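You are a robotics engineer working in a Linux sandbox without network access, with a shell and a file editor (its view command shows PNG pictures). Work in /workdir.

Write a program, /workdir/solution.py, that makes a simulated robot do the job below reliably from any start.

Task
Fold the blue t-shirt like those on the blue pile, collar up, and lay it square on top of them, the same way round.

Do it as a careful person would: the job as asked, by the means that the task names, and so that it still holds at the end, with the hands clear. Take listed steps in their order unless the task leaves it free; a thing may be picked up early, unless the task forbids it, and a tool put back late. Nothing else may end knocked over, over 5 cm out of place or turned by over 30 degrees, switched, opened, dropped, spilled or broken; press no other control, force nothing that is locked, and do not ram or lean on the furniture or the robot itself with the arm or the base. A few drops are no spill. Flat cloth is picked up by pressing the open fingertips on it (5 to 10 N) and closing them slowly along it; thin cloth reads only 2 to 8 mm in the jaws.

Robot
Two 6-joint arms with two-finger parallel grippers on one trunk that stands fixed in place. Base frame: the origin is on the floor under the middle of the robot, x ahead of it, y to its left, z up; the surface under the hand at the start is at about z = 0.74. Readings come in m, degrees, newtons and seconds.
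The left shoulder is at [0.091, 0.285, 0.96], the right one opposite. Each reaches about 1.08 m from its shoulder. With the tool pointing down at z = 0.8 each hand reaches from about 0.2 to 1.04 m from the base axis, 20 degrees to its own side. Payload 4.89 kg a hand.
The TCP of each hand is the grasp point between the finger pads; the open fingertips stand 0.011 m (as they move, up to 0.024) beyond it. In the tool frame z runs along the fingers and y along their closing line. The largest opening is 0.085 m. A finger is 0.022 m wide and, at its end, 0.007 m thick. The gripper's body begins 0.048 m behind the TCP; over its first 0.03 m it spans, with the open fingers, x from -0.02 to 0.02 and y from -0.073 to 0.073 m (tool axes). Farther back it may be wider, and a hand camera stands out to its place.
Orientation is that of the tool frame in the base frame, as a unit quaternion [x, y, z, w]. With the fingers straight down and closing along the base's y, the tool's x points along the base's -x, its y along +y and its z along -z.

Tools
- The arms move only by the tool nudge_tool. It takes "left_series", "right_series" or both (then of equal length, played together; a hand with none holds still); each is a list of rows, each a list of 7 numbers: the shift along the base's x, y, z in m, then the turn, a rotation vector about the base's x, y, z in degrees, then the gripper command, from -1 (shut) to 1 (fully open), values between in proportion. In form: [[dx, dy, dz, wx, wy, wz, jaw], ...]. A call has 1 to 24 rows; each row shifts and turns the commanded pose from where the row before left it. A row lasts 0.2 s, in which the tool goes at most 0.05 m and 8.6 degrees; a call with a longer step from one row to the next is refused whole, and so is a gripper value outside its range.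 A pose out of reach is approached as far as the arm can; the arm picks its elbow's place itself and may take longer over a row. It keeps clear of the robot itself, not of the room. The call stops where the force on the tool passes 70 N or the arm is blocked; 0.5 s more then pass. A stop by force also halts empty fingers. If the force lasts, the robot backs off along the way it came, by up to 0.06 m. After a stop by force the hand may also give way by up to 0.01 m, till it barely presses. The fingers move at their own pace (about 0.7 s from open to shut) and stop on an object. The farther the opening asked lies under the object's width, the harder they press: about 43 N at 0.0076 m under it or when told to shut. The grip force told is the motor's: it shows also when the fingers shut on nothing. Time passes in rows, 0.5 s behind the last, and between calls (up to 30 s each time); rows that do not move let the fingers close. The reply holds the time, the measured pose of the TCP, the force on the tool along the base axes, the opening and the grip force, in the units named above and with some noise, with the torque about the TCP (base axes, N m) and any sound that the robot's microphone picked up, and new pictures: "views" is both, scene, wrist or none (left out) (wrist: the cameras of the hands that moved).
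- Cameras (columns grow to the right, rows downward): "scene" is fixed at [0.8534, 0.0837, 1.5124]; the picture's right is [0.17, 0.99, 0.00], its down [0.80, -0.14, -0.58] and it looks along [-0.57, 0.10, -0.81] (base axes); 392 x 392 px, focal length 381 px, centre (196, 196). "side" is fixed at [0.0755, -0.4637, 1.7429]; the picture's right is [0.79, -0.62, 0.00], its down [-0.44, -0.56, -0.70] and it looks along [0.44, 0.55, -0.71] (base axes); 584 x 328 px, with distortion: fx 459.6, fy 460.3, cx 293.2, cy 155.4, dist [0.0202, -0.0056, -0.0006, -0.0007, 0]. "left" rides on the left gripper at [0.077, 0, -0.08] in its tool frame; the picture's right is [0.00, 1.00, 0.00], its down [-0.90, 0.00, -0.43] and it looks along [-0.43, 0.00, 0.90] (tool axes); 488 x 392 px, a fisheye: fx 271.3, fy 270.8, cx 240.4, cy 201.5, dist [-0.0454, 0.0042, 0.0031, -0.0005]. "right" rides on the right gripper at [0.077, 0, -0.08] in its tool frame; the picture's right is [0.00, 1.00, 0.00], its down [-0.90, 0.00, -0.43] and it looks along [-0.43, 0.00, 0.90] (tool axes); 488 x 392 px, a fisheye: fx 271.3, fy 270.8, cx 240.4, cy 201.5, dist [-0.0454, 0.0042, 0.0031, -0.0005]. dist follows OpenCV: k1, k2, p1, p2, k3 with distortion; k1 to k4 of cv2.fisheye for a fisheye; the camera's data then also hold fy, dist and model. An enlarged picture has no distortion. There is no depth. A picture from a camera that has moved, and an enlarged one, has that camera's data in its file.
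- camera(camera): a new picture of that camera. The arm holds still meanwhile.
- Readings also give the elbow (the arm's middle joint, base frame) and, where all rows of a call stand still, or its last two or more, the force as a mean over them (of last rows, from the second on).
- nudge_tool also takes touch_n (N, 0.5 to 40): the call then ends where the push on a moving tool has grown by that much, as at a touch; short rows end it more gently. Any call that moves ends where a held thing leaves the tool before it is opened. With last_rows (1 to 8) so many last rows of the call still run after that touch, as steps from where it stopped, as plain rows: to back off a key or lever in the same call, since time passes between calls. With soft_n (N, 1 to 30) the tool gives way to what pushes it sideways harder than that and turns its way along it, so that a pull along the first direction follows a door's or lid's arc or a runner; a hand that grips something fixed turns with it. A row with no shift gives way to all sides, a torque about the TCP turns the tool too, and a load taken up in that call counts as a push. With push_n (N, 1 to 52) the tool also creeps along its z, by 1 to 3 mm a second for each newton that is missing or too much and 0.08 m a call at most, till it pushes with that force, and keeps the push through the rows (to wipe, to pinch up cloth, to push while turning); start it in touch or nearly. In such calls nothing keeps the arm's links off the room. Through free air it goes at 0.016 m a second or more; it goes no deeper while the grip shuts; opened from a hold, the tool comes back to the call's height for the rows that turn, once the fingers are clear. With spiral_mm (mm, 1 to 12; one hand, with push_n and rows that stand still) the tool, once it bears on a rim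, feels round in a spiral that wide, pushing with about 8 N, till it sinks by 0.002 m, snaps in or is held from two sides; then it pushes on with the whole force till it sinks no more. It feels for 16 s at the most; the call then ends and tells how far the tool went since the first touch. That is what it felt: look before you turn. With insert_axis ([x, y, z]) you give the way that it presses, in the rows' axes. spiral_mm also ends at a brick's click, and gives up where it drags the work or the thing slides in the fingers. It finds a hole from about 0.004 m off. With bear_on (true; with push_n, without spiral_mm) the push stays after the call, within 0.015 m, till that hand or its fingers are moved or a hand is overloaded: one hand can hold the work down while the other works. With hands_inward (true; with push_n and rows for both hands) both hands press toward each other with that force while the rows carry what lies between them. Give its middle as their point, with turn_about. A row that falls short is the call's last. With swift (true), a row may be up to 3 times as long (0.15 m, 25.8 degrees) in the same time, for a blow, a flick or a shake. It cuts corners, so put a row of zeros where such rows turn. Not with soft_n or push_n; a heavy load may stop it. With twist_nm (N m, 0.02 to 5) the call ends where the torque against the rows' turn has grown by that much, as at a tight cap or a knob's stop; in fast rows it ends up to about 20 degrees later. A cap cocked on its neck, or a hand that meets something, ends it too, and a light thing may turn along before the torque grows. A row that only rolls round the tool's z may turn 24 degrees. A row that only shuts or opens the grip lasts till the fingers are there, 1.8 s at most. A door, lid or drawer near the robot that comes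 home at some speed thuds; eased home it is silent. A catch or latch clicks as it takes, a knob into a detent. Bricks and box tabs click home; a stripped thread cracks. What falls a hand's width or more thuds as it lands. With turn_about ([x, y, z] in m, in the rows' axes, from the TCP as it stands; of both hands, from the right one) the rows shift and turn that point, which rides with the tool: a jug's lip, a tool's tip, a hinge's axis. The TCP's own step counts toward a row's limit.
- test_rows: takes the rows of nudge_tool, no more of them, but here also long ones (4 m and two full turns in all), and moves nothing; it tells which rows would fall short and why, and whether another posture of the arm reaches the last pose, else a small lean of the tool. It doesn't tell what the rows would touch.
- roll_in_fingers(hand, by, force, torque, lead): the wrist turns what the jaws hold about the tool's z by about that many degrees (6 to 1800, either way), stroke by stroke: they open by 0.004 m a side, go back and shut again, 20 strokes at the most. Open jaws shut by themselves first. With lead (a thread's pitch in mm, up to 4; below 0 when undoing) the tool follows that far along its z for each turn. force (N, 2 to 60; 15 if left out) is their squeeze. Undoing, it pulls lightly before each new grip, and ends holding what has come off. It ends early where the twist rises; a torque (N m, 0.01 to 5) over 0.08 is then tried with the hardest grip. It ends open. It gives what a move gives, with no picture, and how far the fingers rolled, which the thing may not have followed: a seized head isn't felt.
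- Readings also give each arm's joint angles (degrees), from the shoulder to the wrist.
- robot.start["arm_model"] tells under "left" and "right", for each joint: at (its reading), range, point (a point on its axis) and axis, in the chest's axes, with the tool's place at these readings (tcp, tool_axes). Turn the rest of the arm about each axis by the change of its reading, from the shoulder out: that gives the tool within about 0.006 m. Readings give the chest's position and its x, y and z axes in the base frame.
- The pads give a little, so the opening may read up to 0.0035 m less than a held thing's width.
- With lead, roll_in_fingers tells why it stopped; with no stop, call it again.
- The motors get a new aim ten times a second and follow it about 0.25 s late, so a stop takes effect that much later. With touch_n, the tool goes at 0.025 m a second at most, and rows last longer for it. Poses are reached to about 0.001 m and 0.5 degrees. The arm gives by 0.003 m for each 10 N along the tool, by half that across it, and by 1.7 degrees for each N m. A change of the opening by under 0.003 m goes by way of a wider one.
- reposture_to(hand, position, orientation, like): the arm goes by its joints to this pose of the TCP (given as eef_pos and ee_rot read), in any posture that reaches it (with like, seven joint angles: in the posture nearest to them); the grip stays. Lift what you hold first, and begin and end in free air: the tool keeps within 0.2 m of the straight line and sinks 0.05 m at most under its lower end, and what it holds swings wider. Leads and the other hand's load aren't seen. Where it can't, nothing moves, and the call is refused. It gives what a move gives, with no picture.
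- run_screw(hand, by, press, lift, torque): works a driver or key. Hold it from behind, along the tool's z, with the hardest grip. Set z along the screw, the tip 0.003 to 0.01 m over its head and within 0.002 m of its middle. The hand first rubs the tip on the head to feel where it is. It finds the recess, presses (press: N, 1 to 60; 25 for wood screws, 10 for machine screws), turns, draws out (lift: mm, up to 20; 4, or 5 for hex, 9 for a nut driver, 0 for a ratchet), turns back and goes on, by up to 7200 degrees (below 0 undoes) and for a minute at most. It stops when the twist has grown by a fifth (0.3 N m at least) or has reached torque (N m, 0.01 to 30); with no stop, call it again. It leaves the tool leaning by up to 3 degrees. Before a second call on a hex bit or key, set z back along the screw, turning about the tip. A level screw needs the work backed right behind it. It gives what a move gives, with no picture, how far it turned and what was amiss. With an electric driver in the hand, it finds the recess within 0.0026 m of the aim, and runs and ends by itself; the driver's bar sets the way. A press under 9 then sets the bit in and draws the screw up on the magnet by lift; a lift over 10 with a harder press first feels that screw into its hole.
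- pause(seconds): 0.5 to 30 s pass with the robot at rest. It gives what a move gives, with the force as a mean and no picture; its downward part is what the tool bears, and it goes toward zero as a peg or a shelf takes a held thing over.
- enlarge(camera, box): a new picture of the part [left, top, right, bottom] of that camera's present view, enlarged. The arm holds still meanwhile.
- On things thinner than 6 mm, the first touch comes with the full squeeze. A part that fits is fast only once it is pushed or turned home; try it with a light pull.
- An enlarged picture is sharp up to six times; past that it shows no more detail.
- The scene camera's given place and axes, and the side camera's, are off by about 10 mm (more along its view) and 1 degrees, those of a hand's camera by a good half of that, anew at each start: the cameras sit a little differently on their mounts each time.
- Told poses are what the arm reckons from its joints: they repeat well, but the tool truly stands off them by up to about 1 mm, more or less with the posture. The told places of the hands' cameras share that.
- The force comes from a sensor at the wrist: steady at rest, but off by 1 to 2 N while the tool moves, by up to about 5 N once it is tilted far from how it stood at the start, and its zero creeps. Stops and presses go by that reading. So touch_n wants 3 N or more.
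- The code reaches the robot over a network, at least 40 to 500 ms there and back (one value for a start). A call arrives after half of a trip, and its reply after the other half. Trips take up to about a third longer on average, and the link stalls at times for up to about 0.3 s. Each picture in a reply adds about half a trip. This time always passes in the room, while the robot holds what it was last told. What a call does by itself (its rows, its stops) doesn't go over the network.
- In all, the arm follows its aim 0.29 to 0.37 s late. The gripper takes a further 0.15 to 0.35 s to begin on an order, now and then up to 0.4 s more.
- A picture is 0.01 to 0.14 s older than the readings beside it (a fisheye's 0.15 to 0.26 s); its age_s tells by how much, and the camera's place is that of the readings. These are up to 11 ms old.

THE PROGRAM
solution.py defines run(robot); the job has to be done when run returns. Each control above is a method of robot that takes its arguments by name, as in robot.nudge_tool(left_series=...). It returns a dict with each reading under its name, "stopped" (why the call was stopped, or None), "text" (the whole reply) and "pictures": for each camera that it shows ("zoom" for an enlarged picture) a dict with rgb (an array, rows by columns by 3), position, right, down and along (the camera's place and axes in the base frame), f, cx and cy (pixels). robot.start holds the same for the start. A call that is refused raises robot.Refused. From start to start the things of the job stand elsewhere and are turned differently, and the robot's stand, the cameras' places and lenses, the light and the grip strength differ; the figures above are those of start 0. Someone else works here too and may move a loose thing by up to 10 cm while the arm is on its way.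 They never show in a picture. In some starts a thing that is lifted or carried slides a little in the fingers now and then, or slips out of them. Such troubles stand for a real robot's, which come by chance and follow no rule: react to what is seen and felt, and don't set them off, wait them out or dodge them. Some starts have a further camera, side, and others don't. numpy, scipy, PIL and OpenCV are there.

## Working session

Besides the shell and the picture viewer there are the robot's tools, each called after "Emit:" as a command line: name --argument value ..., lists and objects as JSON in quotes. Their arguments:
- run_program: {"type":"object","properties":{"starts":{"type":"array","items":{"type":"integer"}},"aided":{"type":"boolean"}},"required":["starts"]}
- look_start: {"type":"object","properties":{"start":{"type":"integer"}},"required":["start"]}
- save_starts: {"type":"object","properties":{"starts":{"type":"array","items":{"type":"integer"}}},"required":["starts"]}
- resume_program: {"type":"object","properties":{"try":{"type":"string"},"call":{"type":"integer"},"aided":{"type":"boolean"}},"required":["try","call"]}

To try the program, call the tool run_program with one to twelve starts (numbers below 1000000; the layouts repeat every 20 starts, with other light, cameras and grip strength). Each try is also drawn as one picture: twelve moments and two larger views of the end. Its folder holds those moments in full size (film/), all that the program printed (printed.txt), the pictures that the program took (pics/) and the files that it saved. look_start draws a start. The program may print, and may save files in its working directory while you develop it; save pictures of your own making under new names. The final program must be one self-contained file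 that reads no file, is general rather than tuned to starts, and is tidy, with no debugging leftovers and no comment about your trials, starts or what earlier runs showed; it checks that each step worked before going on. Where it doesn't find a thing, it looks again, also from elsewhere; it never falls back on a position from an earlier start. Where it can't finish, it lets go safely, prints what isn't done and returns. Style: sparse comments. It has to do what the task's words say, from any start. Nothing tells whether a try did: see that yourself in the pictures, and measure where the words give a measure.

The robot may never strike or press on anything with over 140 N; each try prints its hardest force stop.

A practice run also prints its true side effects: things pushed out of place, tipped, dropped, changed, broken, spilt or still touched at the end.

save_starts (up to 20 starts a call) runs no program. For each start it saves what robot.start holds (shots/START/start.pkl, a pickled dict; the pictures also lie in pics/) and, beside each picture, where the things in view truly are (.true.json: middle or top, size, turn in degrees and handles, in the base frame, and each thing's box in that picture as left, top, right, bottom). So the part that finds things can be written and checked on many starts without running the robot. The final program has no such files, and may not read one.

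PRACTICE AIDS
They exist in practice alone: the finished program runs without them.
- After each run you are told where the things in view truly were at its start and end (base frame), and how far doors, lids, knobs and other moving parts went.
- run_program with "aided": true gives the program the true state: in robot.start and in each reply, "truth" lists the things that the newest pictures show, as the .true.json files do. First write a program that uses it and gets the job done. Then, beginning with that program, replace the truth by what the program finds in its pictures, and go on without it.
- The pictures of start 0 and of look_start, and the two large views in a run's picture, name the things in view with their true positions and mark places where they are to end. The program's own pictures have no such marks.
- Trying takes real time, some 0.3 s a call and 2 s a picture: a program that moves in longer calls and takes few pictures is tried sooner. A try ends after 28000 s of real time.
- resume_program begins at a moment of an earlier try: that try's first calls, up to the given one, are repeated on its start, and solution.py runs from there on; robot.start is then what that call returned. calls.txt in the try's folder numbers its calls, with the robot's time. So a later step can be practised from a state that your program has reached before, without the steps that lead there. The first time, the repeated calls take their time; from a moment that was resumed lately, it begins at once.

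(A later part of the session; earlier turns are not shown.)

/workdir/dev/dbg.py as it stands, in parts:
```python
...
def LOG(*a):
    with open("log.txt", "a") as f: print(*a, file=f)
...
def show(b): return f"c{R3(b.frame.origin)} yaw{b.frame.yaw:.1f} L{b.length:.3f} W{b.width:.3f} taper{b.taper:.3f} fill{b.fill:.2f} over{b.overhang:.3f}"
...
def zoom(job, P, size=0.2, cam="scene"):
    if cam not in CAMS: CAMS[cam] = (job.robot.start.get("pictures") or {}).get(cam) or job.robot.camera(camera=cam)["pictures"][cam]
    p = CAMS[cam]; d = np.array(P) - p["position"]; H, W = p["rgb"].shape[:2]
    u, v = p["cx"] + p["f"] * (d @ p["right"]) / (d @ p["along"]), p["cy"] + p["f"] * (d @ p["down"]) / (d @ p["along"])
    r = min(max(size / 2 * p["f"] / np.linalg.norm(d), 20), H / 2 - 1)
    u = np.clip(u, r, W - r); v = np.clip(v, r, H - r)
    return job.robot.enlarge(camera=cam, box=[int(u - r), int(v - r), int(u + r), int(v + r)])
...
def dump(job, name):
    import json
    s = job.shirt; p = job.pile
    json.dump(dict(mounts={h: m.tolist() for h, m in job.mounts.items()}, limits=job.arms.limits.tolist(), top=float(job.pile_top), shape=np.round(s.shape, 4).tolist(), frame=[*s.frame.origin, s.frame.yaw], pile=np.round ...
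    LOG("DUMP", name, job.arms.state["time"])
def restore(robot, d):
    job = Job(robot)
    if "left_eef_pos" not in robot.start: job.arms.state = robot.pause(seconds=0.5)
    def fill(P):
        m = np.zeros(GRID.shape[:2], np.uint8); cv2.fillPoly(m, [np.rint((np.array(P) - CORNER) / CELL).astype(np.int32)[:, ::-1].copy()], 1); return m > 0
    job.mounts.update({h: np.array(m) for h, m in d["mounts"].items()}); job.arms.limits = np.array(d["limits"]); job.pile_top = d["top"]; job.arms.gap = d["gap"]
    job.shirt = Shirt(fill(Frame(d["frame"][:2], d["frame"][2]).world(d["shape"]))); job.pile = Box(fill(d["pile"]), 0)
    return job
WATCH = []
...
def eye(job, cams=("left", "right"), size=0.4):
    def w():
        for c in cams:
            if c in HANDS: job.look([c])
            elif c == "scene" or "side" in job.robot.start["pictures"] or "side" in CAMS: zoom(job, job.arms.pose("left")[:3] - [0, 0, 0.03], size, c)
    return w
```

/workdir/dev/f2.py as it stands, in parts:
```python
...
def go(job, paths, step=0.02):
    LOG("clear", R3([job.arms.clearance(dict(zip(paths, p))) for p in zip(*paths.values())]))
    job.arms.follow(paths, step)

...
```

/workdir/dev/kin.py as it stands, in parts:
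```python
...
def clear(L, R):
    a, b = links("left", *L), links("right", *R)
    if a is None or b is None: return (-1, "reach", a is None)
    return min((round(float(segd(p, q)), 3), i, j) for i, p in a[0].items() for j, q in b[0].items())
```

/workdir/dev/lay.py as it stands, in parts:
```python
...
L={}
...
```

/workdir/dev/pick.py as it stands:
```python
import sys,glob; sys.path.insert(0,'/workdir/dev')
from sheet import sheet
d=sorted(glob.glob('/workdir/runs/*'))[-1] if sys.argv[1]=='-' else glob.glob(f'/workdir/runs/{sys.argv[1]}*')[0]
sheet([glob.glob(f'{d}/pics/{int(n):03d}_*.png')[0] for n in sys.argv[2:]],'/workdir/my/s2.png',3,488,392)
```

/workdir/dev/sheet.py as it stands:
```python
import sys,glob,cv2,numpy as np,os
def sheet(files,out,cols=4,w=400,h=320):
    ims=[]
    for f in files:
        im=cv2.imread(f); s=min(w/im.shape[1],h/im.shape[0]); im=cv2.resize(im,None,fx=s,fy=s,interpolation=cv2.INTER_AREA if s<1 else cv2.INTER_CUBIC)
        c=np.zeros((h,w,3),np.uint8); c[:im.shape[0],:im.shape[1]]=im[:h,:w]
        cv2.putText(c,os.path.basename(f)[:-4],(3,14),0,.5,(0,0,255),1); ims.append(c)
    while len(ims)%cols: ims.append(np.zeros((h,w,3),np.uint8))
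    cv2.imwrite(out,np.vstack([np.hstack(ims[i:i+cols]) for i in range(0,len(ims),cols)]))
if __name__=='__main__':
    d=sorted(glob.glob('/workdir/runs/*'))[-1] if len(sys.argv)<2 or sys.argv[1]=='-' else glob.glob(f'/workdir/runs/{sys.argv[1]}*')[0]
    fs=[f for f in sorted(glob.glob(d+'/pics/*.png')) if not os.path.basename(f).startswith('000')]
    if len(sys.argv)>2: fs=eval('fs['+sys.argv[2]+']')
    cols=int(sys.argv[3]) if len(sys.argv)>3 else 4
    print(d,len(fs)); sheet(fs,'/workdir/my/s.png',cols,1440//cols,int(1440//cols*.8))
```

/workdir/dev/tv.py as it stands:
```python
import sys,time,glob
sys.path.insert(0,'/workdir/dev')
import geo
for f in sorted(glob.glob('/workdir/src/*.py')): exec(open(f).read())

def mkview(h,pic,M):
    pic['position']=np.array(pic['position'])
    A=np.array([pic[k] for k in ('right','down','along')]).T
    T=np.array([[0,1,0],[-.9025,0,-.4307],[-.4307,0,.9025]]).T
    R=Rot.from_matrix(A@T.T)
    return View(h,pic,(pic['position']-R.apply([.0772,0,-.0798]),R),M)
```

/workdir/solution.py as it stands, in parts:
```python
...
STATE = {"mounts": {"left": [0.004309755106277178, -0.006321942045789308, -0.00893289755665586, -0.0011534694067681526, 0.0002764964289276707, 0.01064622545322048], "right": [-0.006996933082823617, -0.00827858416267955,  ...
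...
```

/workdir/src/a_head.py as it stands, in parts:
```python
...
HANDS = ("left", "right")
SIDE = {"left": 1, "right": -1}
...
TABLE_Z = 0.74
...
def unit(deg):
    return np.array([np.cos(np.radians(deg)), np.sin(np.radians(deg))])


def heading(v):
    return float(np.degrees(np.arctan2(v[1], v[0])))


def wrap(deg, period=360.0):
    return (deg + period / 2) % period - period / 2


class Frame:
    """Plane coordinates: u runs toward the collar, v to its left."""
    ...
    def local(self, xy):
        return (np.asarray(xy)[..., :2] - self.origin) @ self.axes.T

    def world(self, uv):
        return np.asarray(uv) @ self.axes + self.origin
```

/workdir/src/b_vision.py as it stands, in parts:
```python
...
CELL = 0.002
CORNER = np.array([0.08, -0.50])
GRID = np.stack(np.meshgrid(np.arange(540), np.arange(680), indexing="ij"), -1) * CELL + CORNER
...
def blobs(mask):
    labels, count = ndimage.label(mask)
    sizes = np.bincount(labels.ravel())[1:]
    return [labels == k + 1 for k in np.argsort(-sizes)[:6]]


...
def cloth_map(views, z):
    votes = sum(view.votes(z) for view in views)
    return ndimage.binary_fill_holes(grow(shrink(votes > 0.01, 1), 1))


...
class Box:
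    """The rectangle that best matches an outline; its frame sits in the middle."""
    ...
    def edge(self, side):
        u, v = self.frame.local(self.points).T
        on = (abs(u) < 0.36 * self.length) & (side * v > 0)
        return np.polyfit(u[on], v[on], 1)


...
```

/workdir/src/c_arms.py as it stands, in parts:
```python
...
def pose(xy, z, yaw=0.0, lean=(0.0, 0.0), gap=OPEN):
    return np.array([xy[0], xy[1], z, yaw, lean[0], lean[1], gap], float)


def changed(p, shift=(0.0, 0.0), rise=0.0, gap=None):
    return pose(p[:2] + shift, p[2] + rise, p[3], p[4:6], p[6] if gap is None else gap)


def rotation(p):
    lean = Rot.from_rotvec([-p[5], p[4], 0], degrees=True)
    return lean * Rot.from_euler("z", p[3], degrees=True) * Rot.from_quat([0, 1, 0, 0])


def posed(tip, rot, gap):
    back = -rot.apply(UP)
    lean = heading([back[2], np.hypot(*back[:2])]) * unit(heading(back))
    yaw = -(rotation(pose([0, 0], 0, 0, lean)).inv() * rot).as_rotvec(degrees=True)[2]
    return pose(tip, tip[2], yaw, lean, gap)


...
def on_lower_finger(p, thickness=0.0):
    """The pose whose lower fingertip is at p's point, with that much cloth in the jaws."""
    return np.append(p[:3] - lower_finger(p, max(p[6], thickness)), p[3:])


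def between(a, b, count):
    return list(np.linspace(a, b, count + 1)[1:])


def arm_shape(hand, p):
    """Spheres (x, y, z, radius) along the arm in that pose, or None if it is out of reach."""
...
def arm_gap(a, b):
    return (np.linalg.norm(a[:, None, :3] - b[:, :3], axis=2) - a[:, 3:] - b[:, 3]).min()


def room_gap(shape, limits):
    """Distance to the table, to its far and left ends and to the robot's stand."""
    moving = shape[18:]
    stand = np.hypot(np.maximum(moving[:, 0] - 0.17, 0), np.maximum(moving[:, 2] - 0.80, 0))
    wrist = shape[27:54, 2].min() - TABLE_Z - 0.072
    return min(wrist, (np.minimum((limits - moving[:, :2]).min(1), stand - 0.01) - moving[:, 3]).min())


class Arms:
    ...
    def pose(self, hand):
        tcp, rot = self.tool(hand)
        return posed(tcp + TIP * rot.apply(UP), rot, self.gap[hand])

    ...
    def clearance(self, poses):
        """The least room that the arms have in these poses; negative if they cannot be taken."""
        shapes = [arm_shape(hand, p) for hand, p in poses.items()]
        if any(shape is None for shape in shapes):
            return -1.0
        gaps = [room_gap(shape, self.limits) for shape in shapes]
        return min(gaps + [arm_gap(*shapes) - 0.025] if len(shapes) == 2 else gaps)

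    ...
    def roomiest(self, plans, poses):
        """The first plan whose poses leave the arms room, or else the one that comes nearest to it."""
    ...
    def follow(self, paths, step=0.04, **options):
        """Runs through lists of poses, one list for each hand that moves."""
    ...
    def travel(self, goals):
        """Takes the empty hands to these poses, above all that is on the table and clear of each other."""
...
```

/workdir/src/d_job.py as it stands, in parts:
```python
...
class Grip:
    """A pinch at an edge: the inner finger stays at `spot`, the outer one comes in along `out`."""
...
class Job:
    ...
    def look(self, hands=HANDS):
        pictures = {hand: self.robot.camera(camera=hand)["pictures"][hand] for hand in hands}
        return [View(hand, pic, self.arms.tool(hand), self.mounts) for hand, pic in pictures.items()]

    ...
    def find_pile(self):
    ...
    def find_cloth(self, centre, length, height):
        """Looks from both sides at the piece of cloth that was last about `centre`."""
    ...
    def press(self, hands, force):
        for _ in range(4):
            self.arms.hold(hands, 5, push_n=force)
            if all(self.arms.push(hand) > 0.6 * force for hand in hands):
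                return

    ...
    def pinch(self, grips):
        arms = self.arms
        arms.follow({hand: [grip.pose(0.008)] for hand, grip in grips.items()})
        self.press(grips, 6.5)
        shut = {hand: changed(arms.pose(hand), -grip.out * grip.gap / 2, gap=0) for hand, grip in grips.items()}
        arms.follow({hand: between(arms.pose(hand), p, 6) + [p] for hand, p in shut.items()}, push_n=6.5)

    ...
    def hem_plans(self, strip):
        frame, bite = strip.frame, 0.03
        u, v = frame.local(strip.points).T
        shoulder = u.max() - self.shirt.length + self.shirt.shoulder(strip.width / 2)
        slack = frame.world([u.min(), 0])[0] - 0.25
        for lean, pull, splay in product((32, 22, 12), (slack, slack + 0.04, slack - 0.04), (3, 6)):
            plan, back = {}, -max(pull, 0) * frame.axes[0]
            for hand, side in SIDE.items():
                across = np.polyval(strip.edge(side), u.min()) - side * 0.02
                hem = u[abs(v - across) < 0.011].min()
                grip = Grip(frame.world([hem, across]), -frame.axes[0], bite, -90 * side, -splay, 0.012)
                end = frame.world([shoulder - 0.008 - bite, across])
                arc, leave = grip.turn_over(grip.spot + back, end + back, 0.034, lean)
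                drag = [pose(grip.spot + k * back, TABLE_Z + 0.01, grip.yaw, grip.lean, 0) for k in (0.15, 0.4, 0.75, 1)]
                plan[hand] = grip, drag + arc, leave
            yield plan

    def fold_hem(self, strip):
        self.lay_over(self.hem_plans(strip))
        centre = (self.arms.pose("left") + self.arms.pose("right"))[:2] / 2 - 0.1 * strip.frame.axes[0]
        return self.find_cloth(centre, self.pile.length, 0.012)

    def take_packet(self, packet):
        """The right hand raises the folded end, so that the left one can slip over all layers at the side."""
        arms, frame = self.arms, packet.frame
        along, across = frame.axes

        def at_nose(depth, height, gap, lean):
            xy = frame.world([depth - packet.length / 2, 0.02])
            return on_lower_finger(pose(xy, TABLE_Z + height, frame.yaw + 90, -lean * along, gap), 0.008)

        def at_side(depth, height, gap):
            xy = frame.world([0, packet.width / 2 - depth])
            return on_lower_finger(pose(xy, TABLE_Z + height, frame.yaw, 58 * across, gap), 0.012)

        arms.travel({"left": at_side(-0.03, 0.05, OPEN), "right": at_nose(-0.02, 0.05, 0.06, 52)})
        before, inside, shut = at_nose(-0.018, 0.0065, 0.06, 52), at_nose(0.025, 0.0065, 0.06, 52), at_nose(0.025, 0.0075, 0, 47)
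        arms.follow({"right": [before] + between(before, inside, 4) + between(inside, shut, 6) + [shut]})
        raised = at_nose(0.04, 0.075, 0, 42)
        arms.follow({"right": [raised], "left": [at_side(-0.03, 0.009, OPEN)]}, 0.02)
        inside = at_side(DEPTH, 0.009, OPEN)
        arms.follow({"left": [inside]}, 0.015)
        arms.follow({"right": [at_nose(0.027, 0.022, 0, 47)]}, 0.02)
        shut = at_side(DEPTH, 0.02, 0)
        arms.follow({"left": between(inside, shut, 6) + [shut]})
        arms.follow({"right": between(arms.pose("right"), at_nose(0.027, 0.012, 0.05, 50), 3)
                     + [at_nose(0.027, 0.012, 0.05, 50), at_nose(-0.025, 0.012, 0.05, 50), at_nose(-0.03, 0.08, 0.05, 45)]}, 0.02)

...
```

View /workdir/my/s2.png

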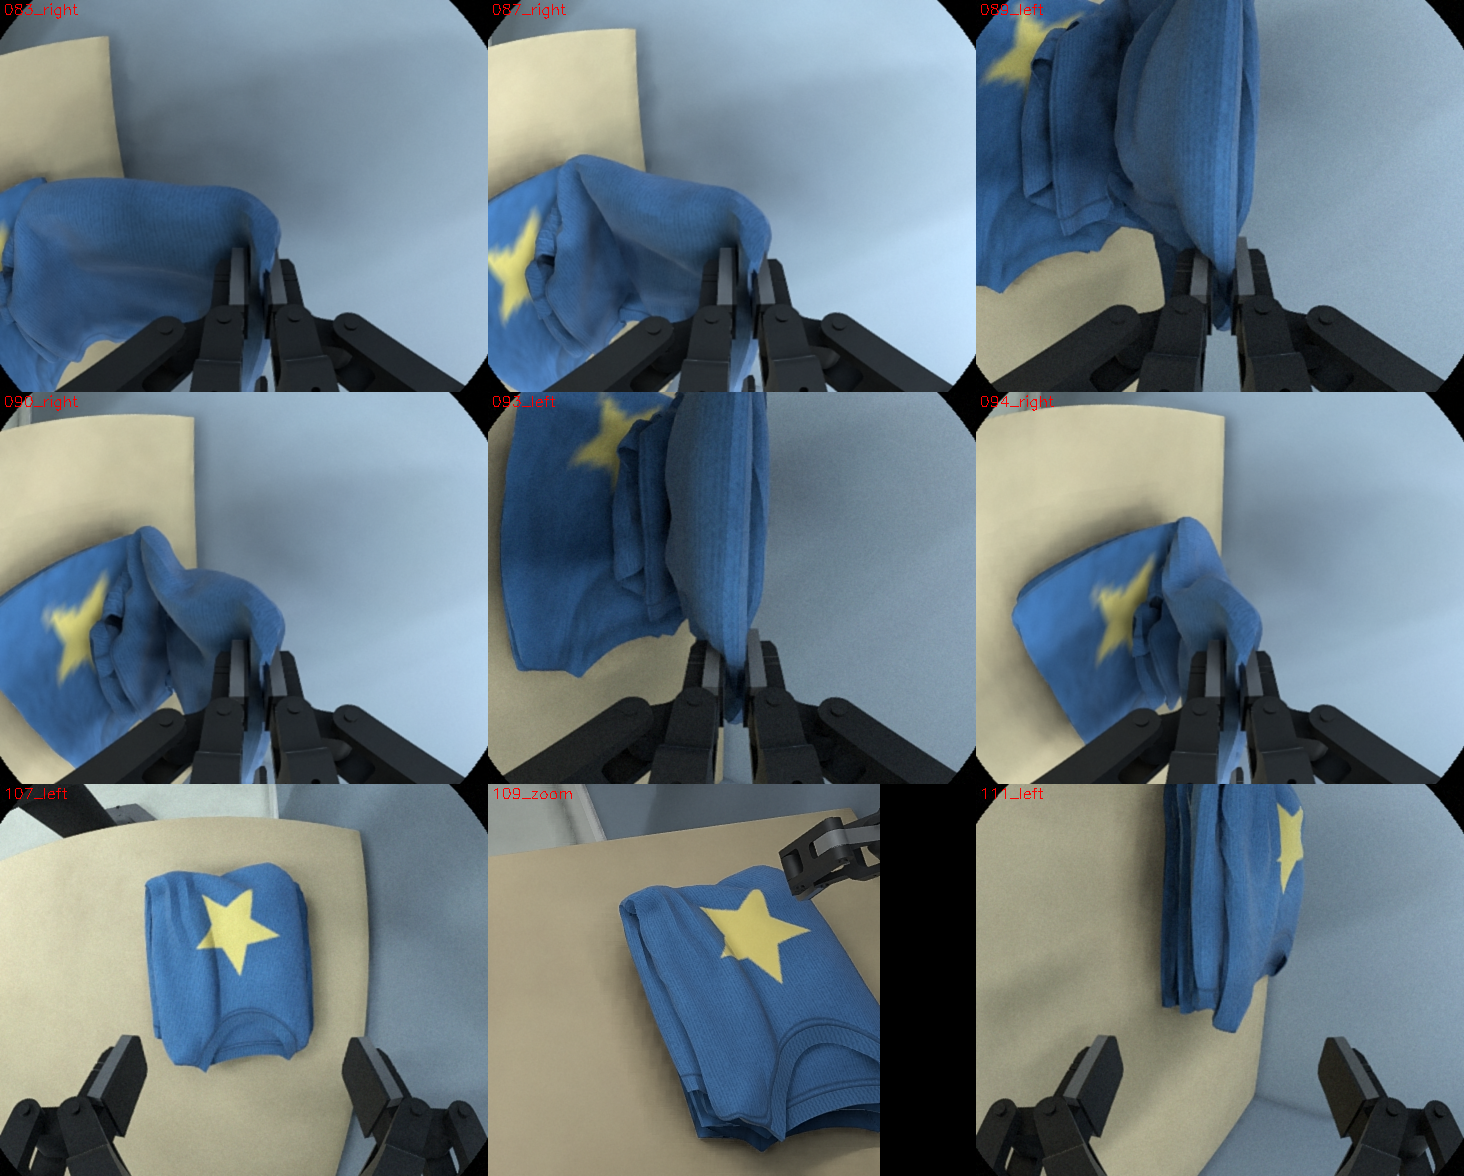

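```bash
cd /workdir && cat > dev/t6.py <<'E'
exec(open('/workdir/dev/tv.py').read())
from lay import L
def P(F,u,v,z,yaw,splay,tilt):
    # splay: turn about the closing axis toward -v; tilt: toward +u
    rot=Rot.from_euler("z",F.yaw,degrees=True)*Rot.from_euler("y",tilt,degrees=True)*Rot.from_euler("x",splay,degrees=True)*rotation(pose([0,0],0,yaw))
    return posed([*F.world([u,v]),z],rot,0)
for n,l in L.items():
    F=Frame(l['pile'],l['pyaw']); lim=np.array([l['tray'][0]+.48,.59 if l['tray'][1]<-.36 else .64 if l['tray'][1]<-.3 else .71 if n==1 else .69])
    row=[]
    for u,z,tilt in ((-.125,.975,0),(-.125,.975,35),(-.125,.975,55),(-.02,.93,45),(.075,.81,45),(.11,.82,45)):
        Rs={s:arm_shape('right',P(F,u,-.06,z,90,s,tilt)) for s in range(0,81,10)}
        Ls={s:arm_shape('left',P(F,u,.06,z,-90,s,tilt)) for s in range(-20,61,10)}
        Rs={k:s for k,s in Rs.items() if s is not None and room_gap(s,lim)>0}; Ls={k:s for k,s in Ls.items() if s is not None and room_gap(s,lim)>0}
        ok=np.array([(kr,kl) for kr,a in Rs.items() for kl,b in Ls.items() if arm_gap(a,b)>.025])
        row.append('R%2d-%2d L%3d-%2d'%(ok[:,0].min(),ok[:,0].max(),ok[:,1].min(),ok[:,1].max()) if len(ok) else '   (%d,%d)      '%(len(Rs),len(Ls)))
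    print('%2d'%n,' | '.join(row))
E
python3 dev/t6.py
```

```text
 0 R10-80 L-20-50 | R30-80 L  0-50 | R30-80 L 10-50 | R40-80 L 10-50 | R60-60 L 10-40 |    (0,6)      
 1 R20-80 L  0-50 | R30-80 L  0-50 | R40-80 L 10-50 | R40-80 L 10-50 |    (0,5)       |    (0,5)      
 2 R50-80 L 40-50 | R20-80 L 10-50 | R20-80 L 20-50 | R20-80 L 20-50 | R40-60 L 30-40 | R40-60 L 30-40
 3 R10-80 L-10-50 | R30-80 L 10-50 | R40-80 L 10-50 | R50-80 L 20-50 |    (0,5)       |    (0,5)      
 4 R 0-80 L-20-50 | R10-80 L 10-50 | R30-80 L 20-50 | R40-80 L 20-50 | R50-70 L 20-50 | R60-70 L 30-50
 5 R 0-80 L-20-50 | R20-80 L  0-50 | R30-80 L 20-50 | R40-80 L 20-50 | R60-70 L 30-50 | R70-70 L 30-50
 6 R40-80 L 30-50 | R20-80 L 10-50 | R20-80 L 10-50 | R20-80 L 10-50 | R20-60 L 10-40 | R20-60 L 10-40
 7 R20-80 L 10-50 | R20-80 L 10-50 | R20-80 L 10-50 | R20-80 L 10-50 | R30-60 L  0-40 | R30-60 L  0-40
 8 R10-80 L-10-50 | R20-80 L 10-50 | R10-80 L 10-50 | R10-80 L 10-50 | R20-60 L 10-40 | R30-60 L 10-40
 9 R 0-80 L-10-50 | R10-80 L 10-50 | R20-80 L 20-50 | R30-80 L 20-50 | R40-60 L 20-40 | R50-70 L 20-50
10 R30-80 L 20-50 | R20-80 L 10-50 | R20-80 L 20-50 | R20-80 L 20-50 | R40-60 L 30-40 | R40-60 L 30-40
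11 R10-80 L  0-50 | R10-80 L 10-50 | R20-80 L 20-50 | R30-80 L 20-50 | R40-60 L 30-40 | R50-70 L 30-50
12 R30-80 L  0-50 | R40-80 L 10-50 | R40-80 L 10-50 | R50-80 L  0-50 |    (0,7)       |    (0,7)      
13 R10-80 L  0-50 | R20-80 L 20-50 | R40-80 L 20-50 | R50-80 L 30-50 | R60-70 L 30-50 | R70-70 L 30-50
14 R20-80 L 10-50 | R 0-80 L  0-50 | R10-80 L 10-50 | R10-80 L 10-50 | R20-60 L 10-40 | R30-70 L 20-50
15    (8,2)       | R10-70 L-10-50 | R20-60 L  0-40 | R20-80 L  0-50 | R30-60 L 10-40 | R40-60 L 10-40
16 R20-80 L 10-50 | R30-80 L 20-50 | R30-80 L 20-50 | R40-80 L 20-50 | R50-60 L 20-40 | R50-60 L 20-40
17 R 0-80 L-20-50 | R20-80 L 10-50 | R40-80 L 20-50 | R50-80 L 20-50 | R70-70 L 30-50 |    (0,3)      
18 R20-80 L  0-50 | R10-80 L  0-50 | R10-80 L  0-50 | R10-80 L  0-50 | R10-60 L-10-40 | R10-60 L-10-40
19 R20-80 L-10-50 | R30-80 L  0-50 | R30-80 L  0-50 | R40-80 L  0-50 | R50-60 L  0-40 | R50-60 L  0-40
```

```bash
cd /workdir && for r in 012 013; do grep -e TRUTH -e '^\[' runs/${r}_start0/log.txt | sed -e "s/.*'top_z'/top/" | cut -c1-170 | awk '/^\[/{print substr($0,1,50); n=0; next} n++==1{print}'; done; python3 dev/pick.py 012 76 81 86
```

```text
[92.8|5] n13 l:[0.646, 0.21, 0.81][2, 9, 2] F0.2 g
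top: 0.784, 'own_corners': [[0.656, 0.108, 0.754], [0.653, 0.168, 0.749], [0.611, 0.082, 0.751], [0.592, 0.177, 0.754]], 'lies_open': 0.28, 'neck': [0.695, 0.14, 0.742]}
[96.7|12] n2 l:[0.645, 0.21, 0.748][3, 9, 2] F0.8 
top: 0.781, 'own_corners': [[0.656, 0.108, 0.754], [0.653, 0.168, 0.747], [0.611, 0.082, 0.751], [0.592, 0.177, 0.753]], 'lies_open': 0.28, 'neck': [0.695, 0.14, 0.742]}
[100.4|33] n5P l:[0.644, 0.209, 0.744][3, 9, 2] F2
[102.5|43] n5P l:[0.644, 0.209, 0.743][3, 9, 2] F5
[105.5|61] n7P l:[0.646, 0.182, 0.748][2, 9, 2] F6
top: 0.784, 'own_corners': [[0.657, 0.107, 0.75], [0.652, 0.166, 0.745], [0.612, 0.079, 0.752], [0.592, 0.171, 0.751]], 'lies_open': 0.24, 'neck': [0.694, 0.139, 0.742]}
[109.7|89] n7 l:[0.648, 0.138, 0.847][2, 10, 0] F0
top: 0.879, 'own_corners': [[0.655, 0.11, 0.764], [0.655, 0.129, 0.82], [0.611, 0.084, 0.752], [0.593, 0.131, 0.824]], 'lies_open': 0.18, 'neck': [0.69, 0.137, 0.781]}
[114.5|114] n10 l:[0.648, 0.138, 0.952][4, 11, -29
top: 0.981, 'own_corners': [[0.655, 0.087, 0.75], [0.656, 0.138, 0.923], [0.604, 0.136, 0.837], [0.621, 0.134, 0.806]], 'lies_open': 0.12, 'neck': [0.685, 0.151, 0.88]}
[122.1|155] n23 l:[0.555, 0.562, 0.944][9, 14, -64
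top: 0.959, 'own_corners': [[0.572, 0.46, 0.792], [0.563, 0.569, 0.917], [0.514, 0.548, 0.836], [0.509, 0.507, 0.803]], 'lies_open': 0.18, 'neck': [0.594, 0.573, 0.877]}
[125.7|178] n4 l:[0.558, 0.527, 0.885][8, 14, -64]
top: 0.901, 'own_corners': [[0.572, 0.461, 0.793], [0.565, 0.542, 0.858], [0.513, 0.567, 0.787], [0.51, 0.512, 0.796]], 'lies_open': 0.17, 'neck': [0.592, 0.556, 0.821]}
[129.8|205] n7 l:[0.561, 0.459, 0.815][9, 16, -70]
[119.8|151] n17 l:[0.558, 0.591, 0.951][10, 17, -6
top: 0.966, 'own_corners': [[0.572, 0.504, 0.792], [0.564, 0.598, 0.924], [0.515, 0.584, 0.842], [0.513, 0.53, 0.798]], 'lies_open': 0.18, 'neck': [0.593, 0.607, 0.883]}
[122.8|170] n4 l:[0.56, 0.557, 0.922][10, 17, -63]
top: 0.937, 'own_corners': [[0.573, 0.504, 0.793], [0.566, 0.57, 0.894], [0.514, 0.579, 0.812], [0.513, 0.531, 0.797]], 'lies_open': 0.15, 'neck': [0.595, 0.586, 0.856]}
[125.6|188] n3 l:[0.561, 0.518, 0.907][9, 16, -60]
top: 0.923, 'own_corners': [[0.572, 0.504, 0.792], [0.568, 0.533, 0.879], [0.514, 0.564, 0.805], [0.513, 0.531, 0.797]], 'lies_open': 0.16, 'neck': [0.593, 0.552, 0.841]}
[128.5|207] n3 l:[0.563, 0.478, 0.877][8, 16, -57]
top: 0.895, 'own_corners': [[0.574, 0.504, 0.792], [0.57, 0.496, 0.851], [0.514, 0.553, 0.803], [0.513, 0.529, 0.797]], 'lies_open': 0.2, 'neck': [0.6, 0.521, 0.821]}
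[132.6|238] n5 l:[0.565, 0.437, 0.808][9, 16, -53]
top: 0.827, 'own_corners': [[0.575, 0.499, 0.784], [0.571, 0.463, 0.795], [0.516, 0.533, 0.811], [0.512, 0.522, 0.797]], 'lies_open': 0.24, 'neck': [0.602, 0.5, 0.783]}
[135.6|260] n4 l:[0.564, 0.449, 0.821][9, 16, -53]
top: 0.841, 'own_corners': [[0.575, 0.5, 0.784], [0.57, 0.463, 0.798], [0.516, 0.535, 0.81], [0.513, 0.523, 0.796]], 'lies_open': 0.24, 'neck': [0.601, 0.501, 0.783]}
[138.6|278] n4 l:[0.567, 0.39, 0.823][9, 16, -53] 
top: 0.824, 'own_corners': [[0.575, 0.499, 0.784], [0.571, 0.456, 0.792], [0.516, 0.535, 0.809], [0.512, 0.523, 0.796]], 'lies_open': 0.26, 'neck': [0.601, 0.5, 0.783]}
[144.2|284] n17 l:[0.514, 0.484, 0.975][0, 18, -5]
[149.4|289] n11 l:[0.551, 0.347, 0.833][0, 0, -60]
```

View /workdir/my/s2.png

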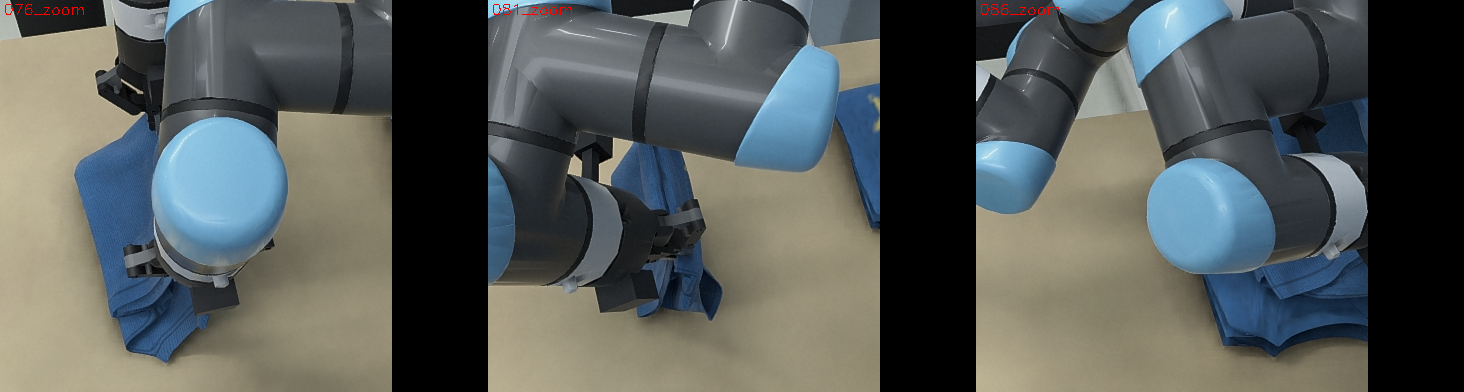

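```bash
cd /workdir && python3 dev/pick.py 010_start0 56 58 67
```

```text
(no output)
```

View /workdir/my/s2.png

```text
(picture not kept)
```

```bash
cd /workdir && grep -n " 64.3 " runs/010_start0/calls.txt; python3 - <<'E'
s=open('src/d_job.py').read()
s=s.replace("end = frame.world([shoulder - 0.008 - bite, across])","end = frame.world([shoulder - 0.01, across])")
s=s[:s.index("    def take_packet")]+'''    def turn_packet(self, packet):
        """Spins the packet under two fingertips until its collar end faces the robot."""
        arms, centre = self.arms, packet.frame.origin
        turn = wrap(180 - packet.frame.yaw)
        start = pose(centre, TABLE_Z + 0.016, -turn / 2)
        arms.travel({"left": Arms.REST["left"], "right": start})
        self.press(["right"], 4.0)
        end = arms.pose("right")
        end[3] += turn
        arms.follow({"right": [end]}, push_n=4.0)
        arms.follow({"right": [changed(arms.pose("right"), rise=0.06)]}, 0.02)
        return self.find_cloth(centre, self.pile.length, 0.012)

    def packet_grips(self, packet):
        frame, grips = packet.frame, {}
        u, v = frame.local(packet.points).T
        across = np.polyval(packet.edge(-1), packet.length / 2) + 0.022
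        end = u[abs(v - across) < 0.008].max()
        grips["left"] = Grip(frame.world([end, across]), frame.axes[0], 0.045, -90, -4, 0.012)
        corner = [end - 0.022, np.polyval(packet.edge(1), end)]
        grips["right"] = Grip(frame.world(corner), unit(frame.yaw + 60), 0.042, 0, 0, 0.014)
        return grips

    def carry_plans(self, packet):
        arms, pile = self.arms, self.pile.frame
        table = Frame(packet.frame.world([-packet.length / 2, 0]), packet.frame.yaw - 180)
        nose = Frame(pile.world([-packet.length / 2, 0]), pile.yaw)
        held = {hand: table.local(arms.pose(hand)) * [-1, 1] for hand in HANDS}

        def at(hand, frame, ahead, z, pitch, bend, slant):
            reach, v = held[hand]
            turn = Rot.from_euler("yzyz", [90 - bend, -slant, -pitch, frame.yaw], degrees=True)
            du, dz = reach * unit(pitch)
            return posed([*frame.world([ahead + du, v]), z + dz], turn * rotation(pose([0, 0], 0, -90)), 0)

        for slants, tilt, rest in product(((20, 62), (10, 62), (30, 62), (20, 75), (32, 75), (32, 88)), (15, 35), (42, 55)):
            paths = {}
            for hand, first, slant in zip(HANDS, (0, 60), slants):
                lift = [at(hand, table, 0, TABLE_Z + 0.01 + 0.0003 * (180 - a), a, 90 - a, first) for a in range(170, 89, -10)]
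                over = [at(hand, table, 0, self.pile_top + 0.05, 90, 0, first),
                        at(hand, nose, 0.012, self.pile_top + 0.05, 90, -tilt, slant)]
                down = [at(hand, nose, 0.012, self.pile_top + 0.024, a, rest - (tilt + rest) * a / 90, slant) for a in range(90, -1, -10)]
                paths[hand] = lift + over[:1] + between(*over, 5) + down
            yield paths
'''
open('src/d_job.py','w').write(s)
E
cat dev/f2.py > dev/e11.py; cat >> dev/e11.py <<'E'

def let_go(job):
    arms, P, top = job.arms, job.pile.frame, job.pile_top
    now = {h: arms.pose(h) for h in HANDS}
    free = {h: on_lower_finger(changed(p, rise=-0.003, gap=0.04)) for h, p in now.items()}
    go(job, {h: between(now[h], free[h], 3) + [free[h]] for h in HANDS})
    go(job, {h: [changed(free[h], 0.045 * unit(heading(free[h][4:6])), 0.004), changed(free[h], 0.05 * unit(heading(free[h][4:6])), 0.05)] for h in HANDS}, 0.015)
    WATCH.clear()
    job.find_pile(); LOG("end", show(job.pile)); zoom(job, [*job.pile.frame.origin, 0.79], 0.35, "scene")
    arms.travel({"left": pose(P.world([0.05, -0.15]), top + 0.06, 0, (0, -60))}); job.look(["left"])

def run(robot):
    job = restore(robot, STATE); arms = job.arms; job.pile_top = 0.782
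    m = cloth_map(job.look(), TABLE_Z + 0.004)
    strip = Box([b for b in blobs(m) if GRID[b][:, 1].mean() < 0.25][0], 0); LOG(show(strip))
    packet = Box(job.fold_hem(strip), 0); LOG(show(packet))
    packet = Box(job.turn_packet(packet), 180); LOG(show(packet)); dump(job, "s4")
    grips = job.packet_grips(packet)
    LOG("clear", arms.clearance({h: g.pose(0) for h, g in grips.items()}))
    arms.travel({h: g.pose(0.07) for h, g in grips.items()})
    job.pinch(grips); eye(job, ("left", "right", "scene"))()
    WATCH.append(eye(job, ("left", "right", "scene")))
    paths = arms.roomiest(job.carry_plans(packet), lambda p: p)
    for a, b in ((0, 10), (10, 15), (15, 20), (20, 25)):
        go(job, {h: p[a:b] for h, p in paths.items()}, 0.03)
    let_go(job)
E
cat > dev/t7.py <<'E'
exec(open('/workdir/dev/tv.py').read())
from lay import L
import json
class R: start={}
def fill(P):
    m = np.zeros(GRID.shape[:2], np.uint8); cv2.fillPoly(m, [np.rint((np.array(P) - CORNER) / CELL).astype(np.int32)[:, ::-1].copy()], 1); return m > 0
sh=np.array([[-.107,-.088],[.093,-.088],[.113,-.05],[.1,0],[.113,.05],[.093,.088],[-.107,.088]])
for n,l in L.items():
    job=Job(R); arms=job.arms
    arms.limits=np.array([l['tray'][0]+.48,.59 if l['tray'][1]<-.36 else .64 if l['tray'][1]<-.3 else .71 if n==1 else .69])
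    job.pile=Box(fill(Frame(l['pile'],l['pyaw']).world(sh)),0); job.pile_top=.782
    packet=Box(fill(Frame([.595,l['hem'][1]+.3*np.sin(np.radians(l['yaw']))],180).world(sh)),180)
    g=job.packet_grips(packet)
    shut={h:changed(k.pose(.005),-k.out*k.gap/2) for h,k in g.items()}
    arms.pose=lambda h:shut[h]
    plans=list(job.carry_plans(packet)); p=arms.roomiest(plans,lambda p:p)
    print(n,round(1000*arms.clearance(shut)),[i for i,q in enumerate(plans) if q is p],[round(1000*arms.clearance(dict(zip(p,q)))) for q in zip(*p.values())][::2])
    if n==0:
        for h in p: print(shut[h].round(2)); print(np.round(p[h],2)[::3])
E
python3 dev/t7.py
```

```text
28:28 64.3 s nudge_toolTraceback (most recent call last):
  File "/workdir/dev/t7.py", line 16, in <module>
    plans=list(job.carry_plans(packet)); p=arms.roomiest(plans,lambda p:p)
  File "<string>", line 230, in carry_plans
  File "<string>", line 223, in at
  File "scipy/spatial/transform/_rotation.pyx", line 1413, in scipy.spatial.transform._rotation.Rotation.from_euler
ValueError: Expected axis specification to be a non-empty string of upto 3 characters, got yzyz
```

```bash
cd /workdir && python3 - <<'E'
s=open('src/d_job.py').read()
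s=s.replace('''Rot.from_euler("yzyz", [90 - bend, -slant, -pitch, frame.yaw], degrees=True)''','''Rot.from_euler("zyz", [-slant, -pitch, frame.yaw], degrees=True)''').replace("turn * rotation(pose([0, 0], 0, -90)), 0)","turn * rotation(pose([0, 0], 0, -90 * SIDE[hand], (90 - bend, 0))), 0)")
open('src/d_job.py','w').write(s)
E
python3 dev/t7.py
```

```text
0 8 [12] [11, 44, 69, 71, 71, 71, 68, 59, 59, 58, 59, 46, 31]
[ 5.3e-01  2.0e-01  7.4e-01 -9.0e+01 -2.0e+00  4.0e+00  6.0e-02]
[[   0.54    0.2     0.78  -90.      0.     -0.      0.  ]
 [   0.57    0.2     0.87  -90.      0.     -0.      0.  ]
 [   0.64    0.2     0.93  -90.      0.     -0.      0.  ]
 [   0.7     0.2     1.    -90.     -0.      0.      0.  ]
 [   0.52    0.42    1.    -87.39    9.52  -11.44    0.  ]
 [   0.4     0.56    0.98  -85.65   15.87  -19.07    0.  ]
 [   0.48    0.56    0.95  -94.37   25.26  -19.88    0.  ]
 [   0.55    0.56    0.89 -102.36   34.96  -18.54    0.  ]
 [   0.57    0.56    0.81 -108.31   45.57  -15.08    0.  ]]
[  0.53   0.09   0.74 -30.    -1.    -1.73   0.06]
[[ 5.3000e-01  9.0000e-02  7.8000e-01  1.4924e+02  4.9200e+00 -8.6600e+00
   0.0000e+00]
 [ 5.7000e-01  9.0000e-02  8.7000e-01  1.3772e+02  1.5170e+01 -3.4290e+01
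   0.0000e+00]
 [ 6.4000e-01  9.0000e-02  9.3000e-01  1.1234e+02  1.0860e+01 -5.4990e+01
   0.0000e+00]
 [ 7.0000e-01  9.0000e-02  1.0000e+00  9.0000e+01 -0.0000e+00 -6.0000e+01
   0.0000e+00]
 [ 5.2000e-01  3.0000e-01  1.0000e+00  9.7930e+01  1.3390e+01 -6.7290e+01
   0.0000e+00]
 [ 4.0000e-01  4.4000e-01  9.8000e-01  1.0322e+02  2.2320e+01 -7.2150e+01
   0.0000e+00]
 [ 4.9000e-01  4.4000e-01  9.5000e-01  6.5750e+01  7.5300e+00 -7.4640e+01
   0.0000e+00]
 [ 5.5000e-01  4.5000e-01  8.9000e-01  3.5290e+01  2.6200e+00 -6.2720e+01
   0.0000e+00]
 [ 5.7000e-01  4.5000e-01  8.1000e-01  1.6690e+01  1.3780e+01 -4.5980e+01
   0.0000e+00]]
1 8 [12] [11, 44, 69, 71, 71, 71, 68, 41, 40, 39, 35, 30, 13]
2 8 [16] [11, 44, 69, 71, 71, 70, 60, 38, 37, 36, 34, 19, -2]
3 8 [20] [11, 44, 69, 71, 71, 70, 61, 40, 39, 38, 40, 44, 25]
4 8 [8] [11, 44, 69, 71, 71, 70, 61, 39, 38, 38, 40, 27, 5]
5 8 [16] [11, 44, 69, 71, 71, 70, 61, 38, 37, 36, 38, 25, -1]
6 8 [0] [11, 44, 69, 71, 71, 70, 67, 37, 44, 48, 48, 44, 37]
7 8 [0] [11, 44, 69, 71, 71, 70, 66, 33, 39, 52, 57, 59, 46]
8 8 [0] [11, 44, 69, 71, 71, 70, 67, 56, 56, 56, 57, 56, 46]
9 8 [8] [11, 44, 69, 71, 71, 70, 61, 39, 38, 38, 40, 34, 15]
10 8 [16] [11, 44, 69, 71, 71, 70, 60, 38, 37, 36, 38, 28, 7]
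11 8 [16] [11, 44, 69, 71, 71, 70, 60, 38, 37, 36, 34, 13, -11]
12 8 [20] [11, 44, 69, 71, 71, 70, 59, 40, 39, 38, 40, 44, 37]
13 8 [16] [11, 44, 69, 71, 71, 70, 60, 38, 37, 36, 30, 9, -15]
14 8 [0] [11, 44, 69, 71, 71, 70, 67, 57, 56, 56, 46, 30, 14]
15 8 [2] [11, 44, 69, 71, 71, 71, 67, 52, 59, 57, 56, 52, 37]
16 8 [8] [11, 44, 69, 71, 71, 70, 60, 39, 38, 38, 34, 21, 3]
17 8 [16] [11, 44, 69, 71, 71, 69, 61, 38, 37, 36, 36, 10, -18]
18 8 [0] [11, 44, 69, 71, 71, 70, 65, 56, 56, 56, 57, 59, 46]
19 8 [0] [11, 44, 69, 71, 71, 70, 67, 57, 56, 56, 57, 59, 46]
```

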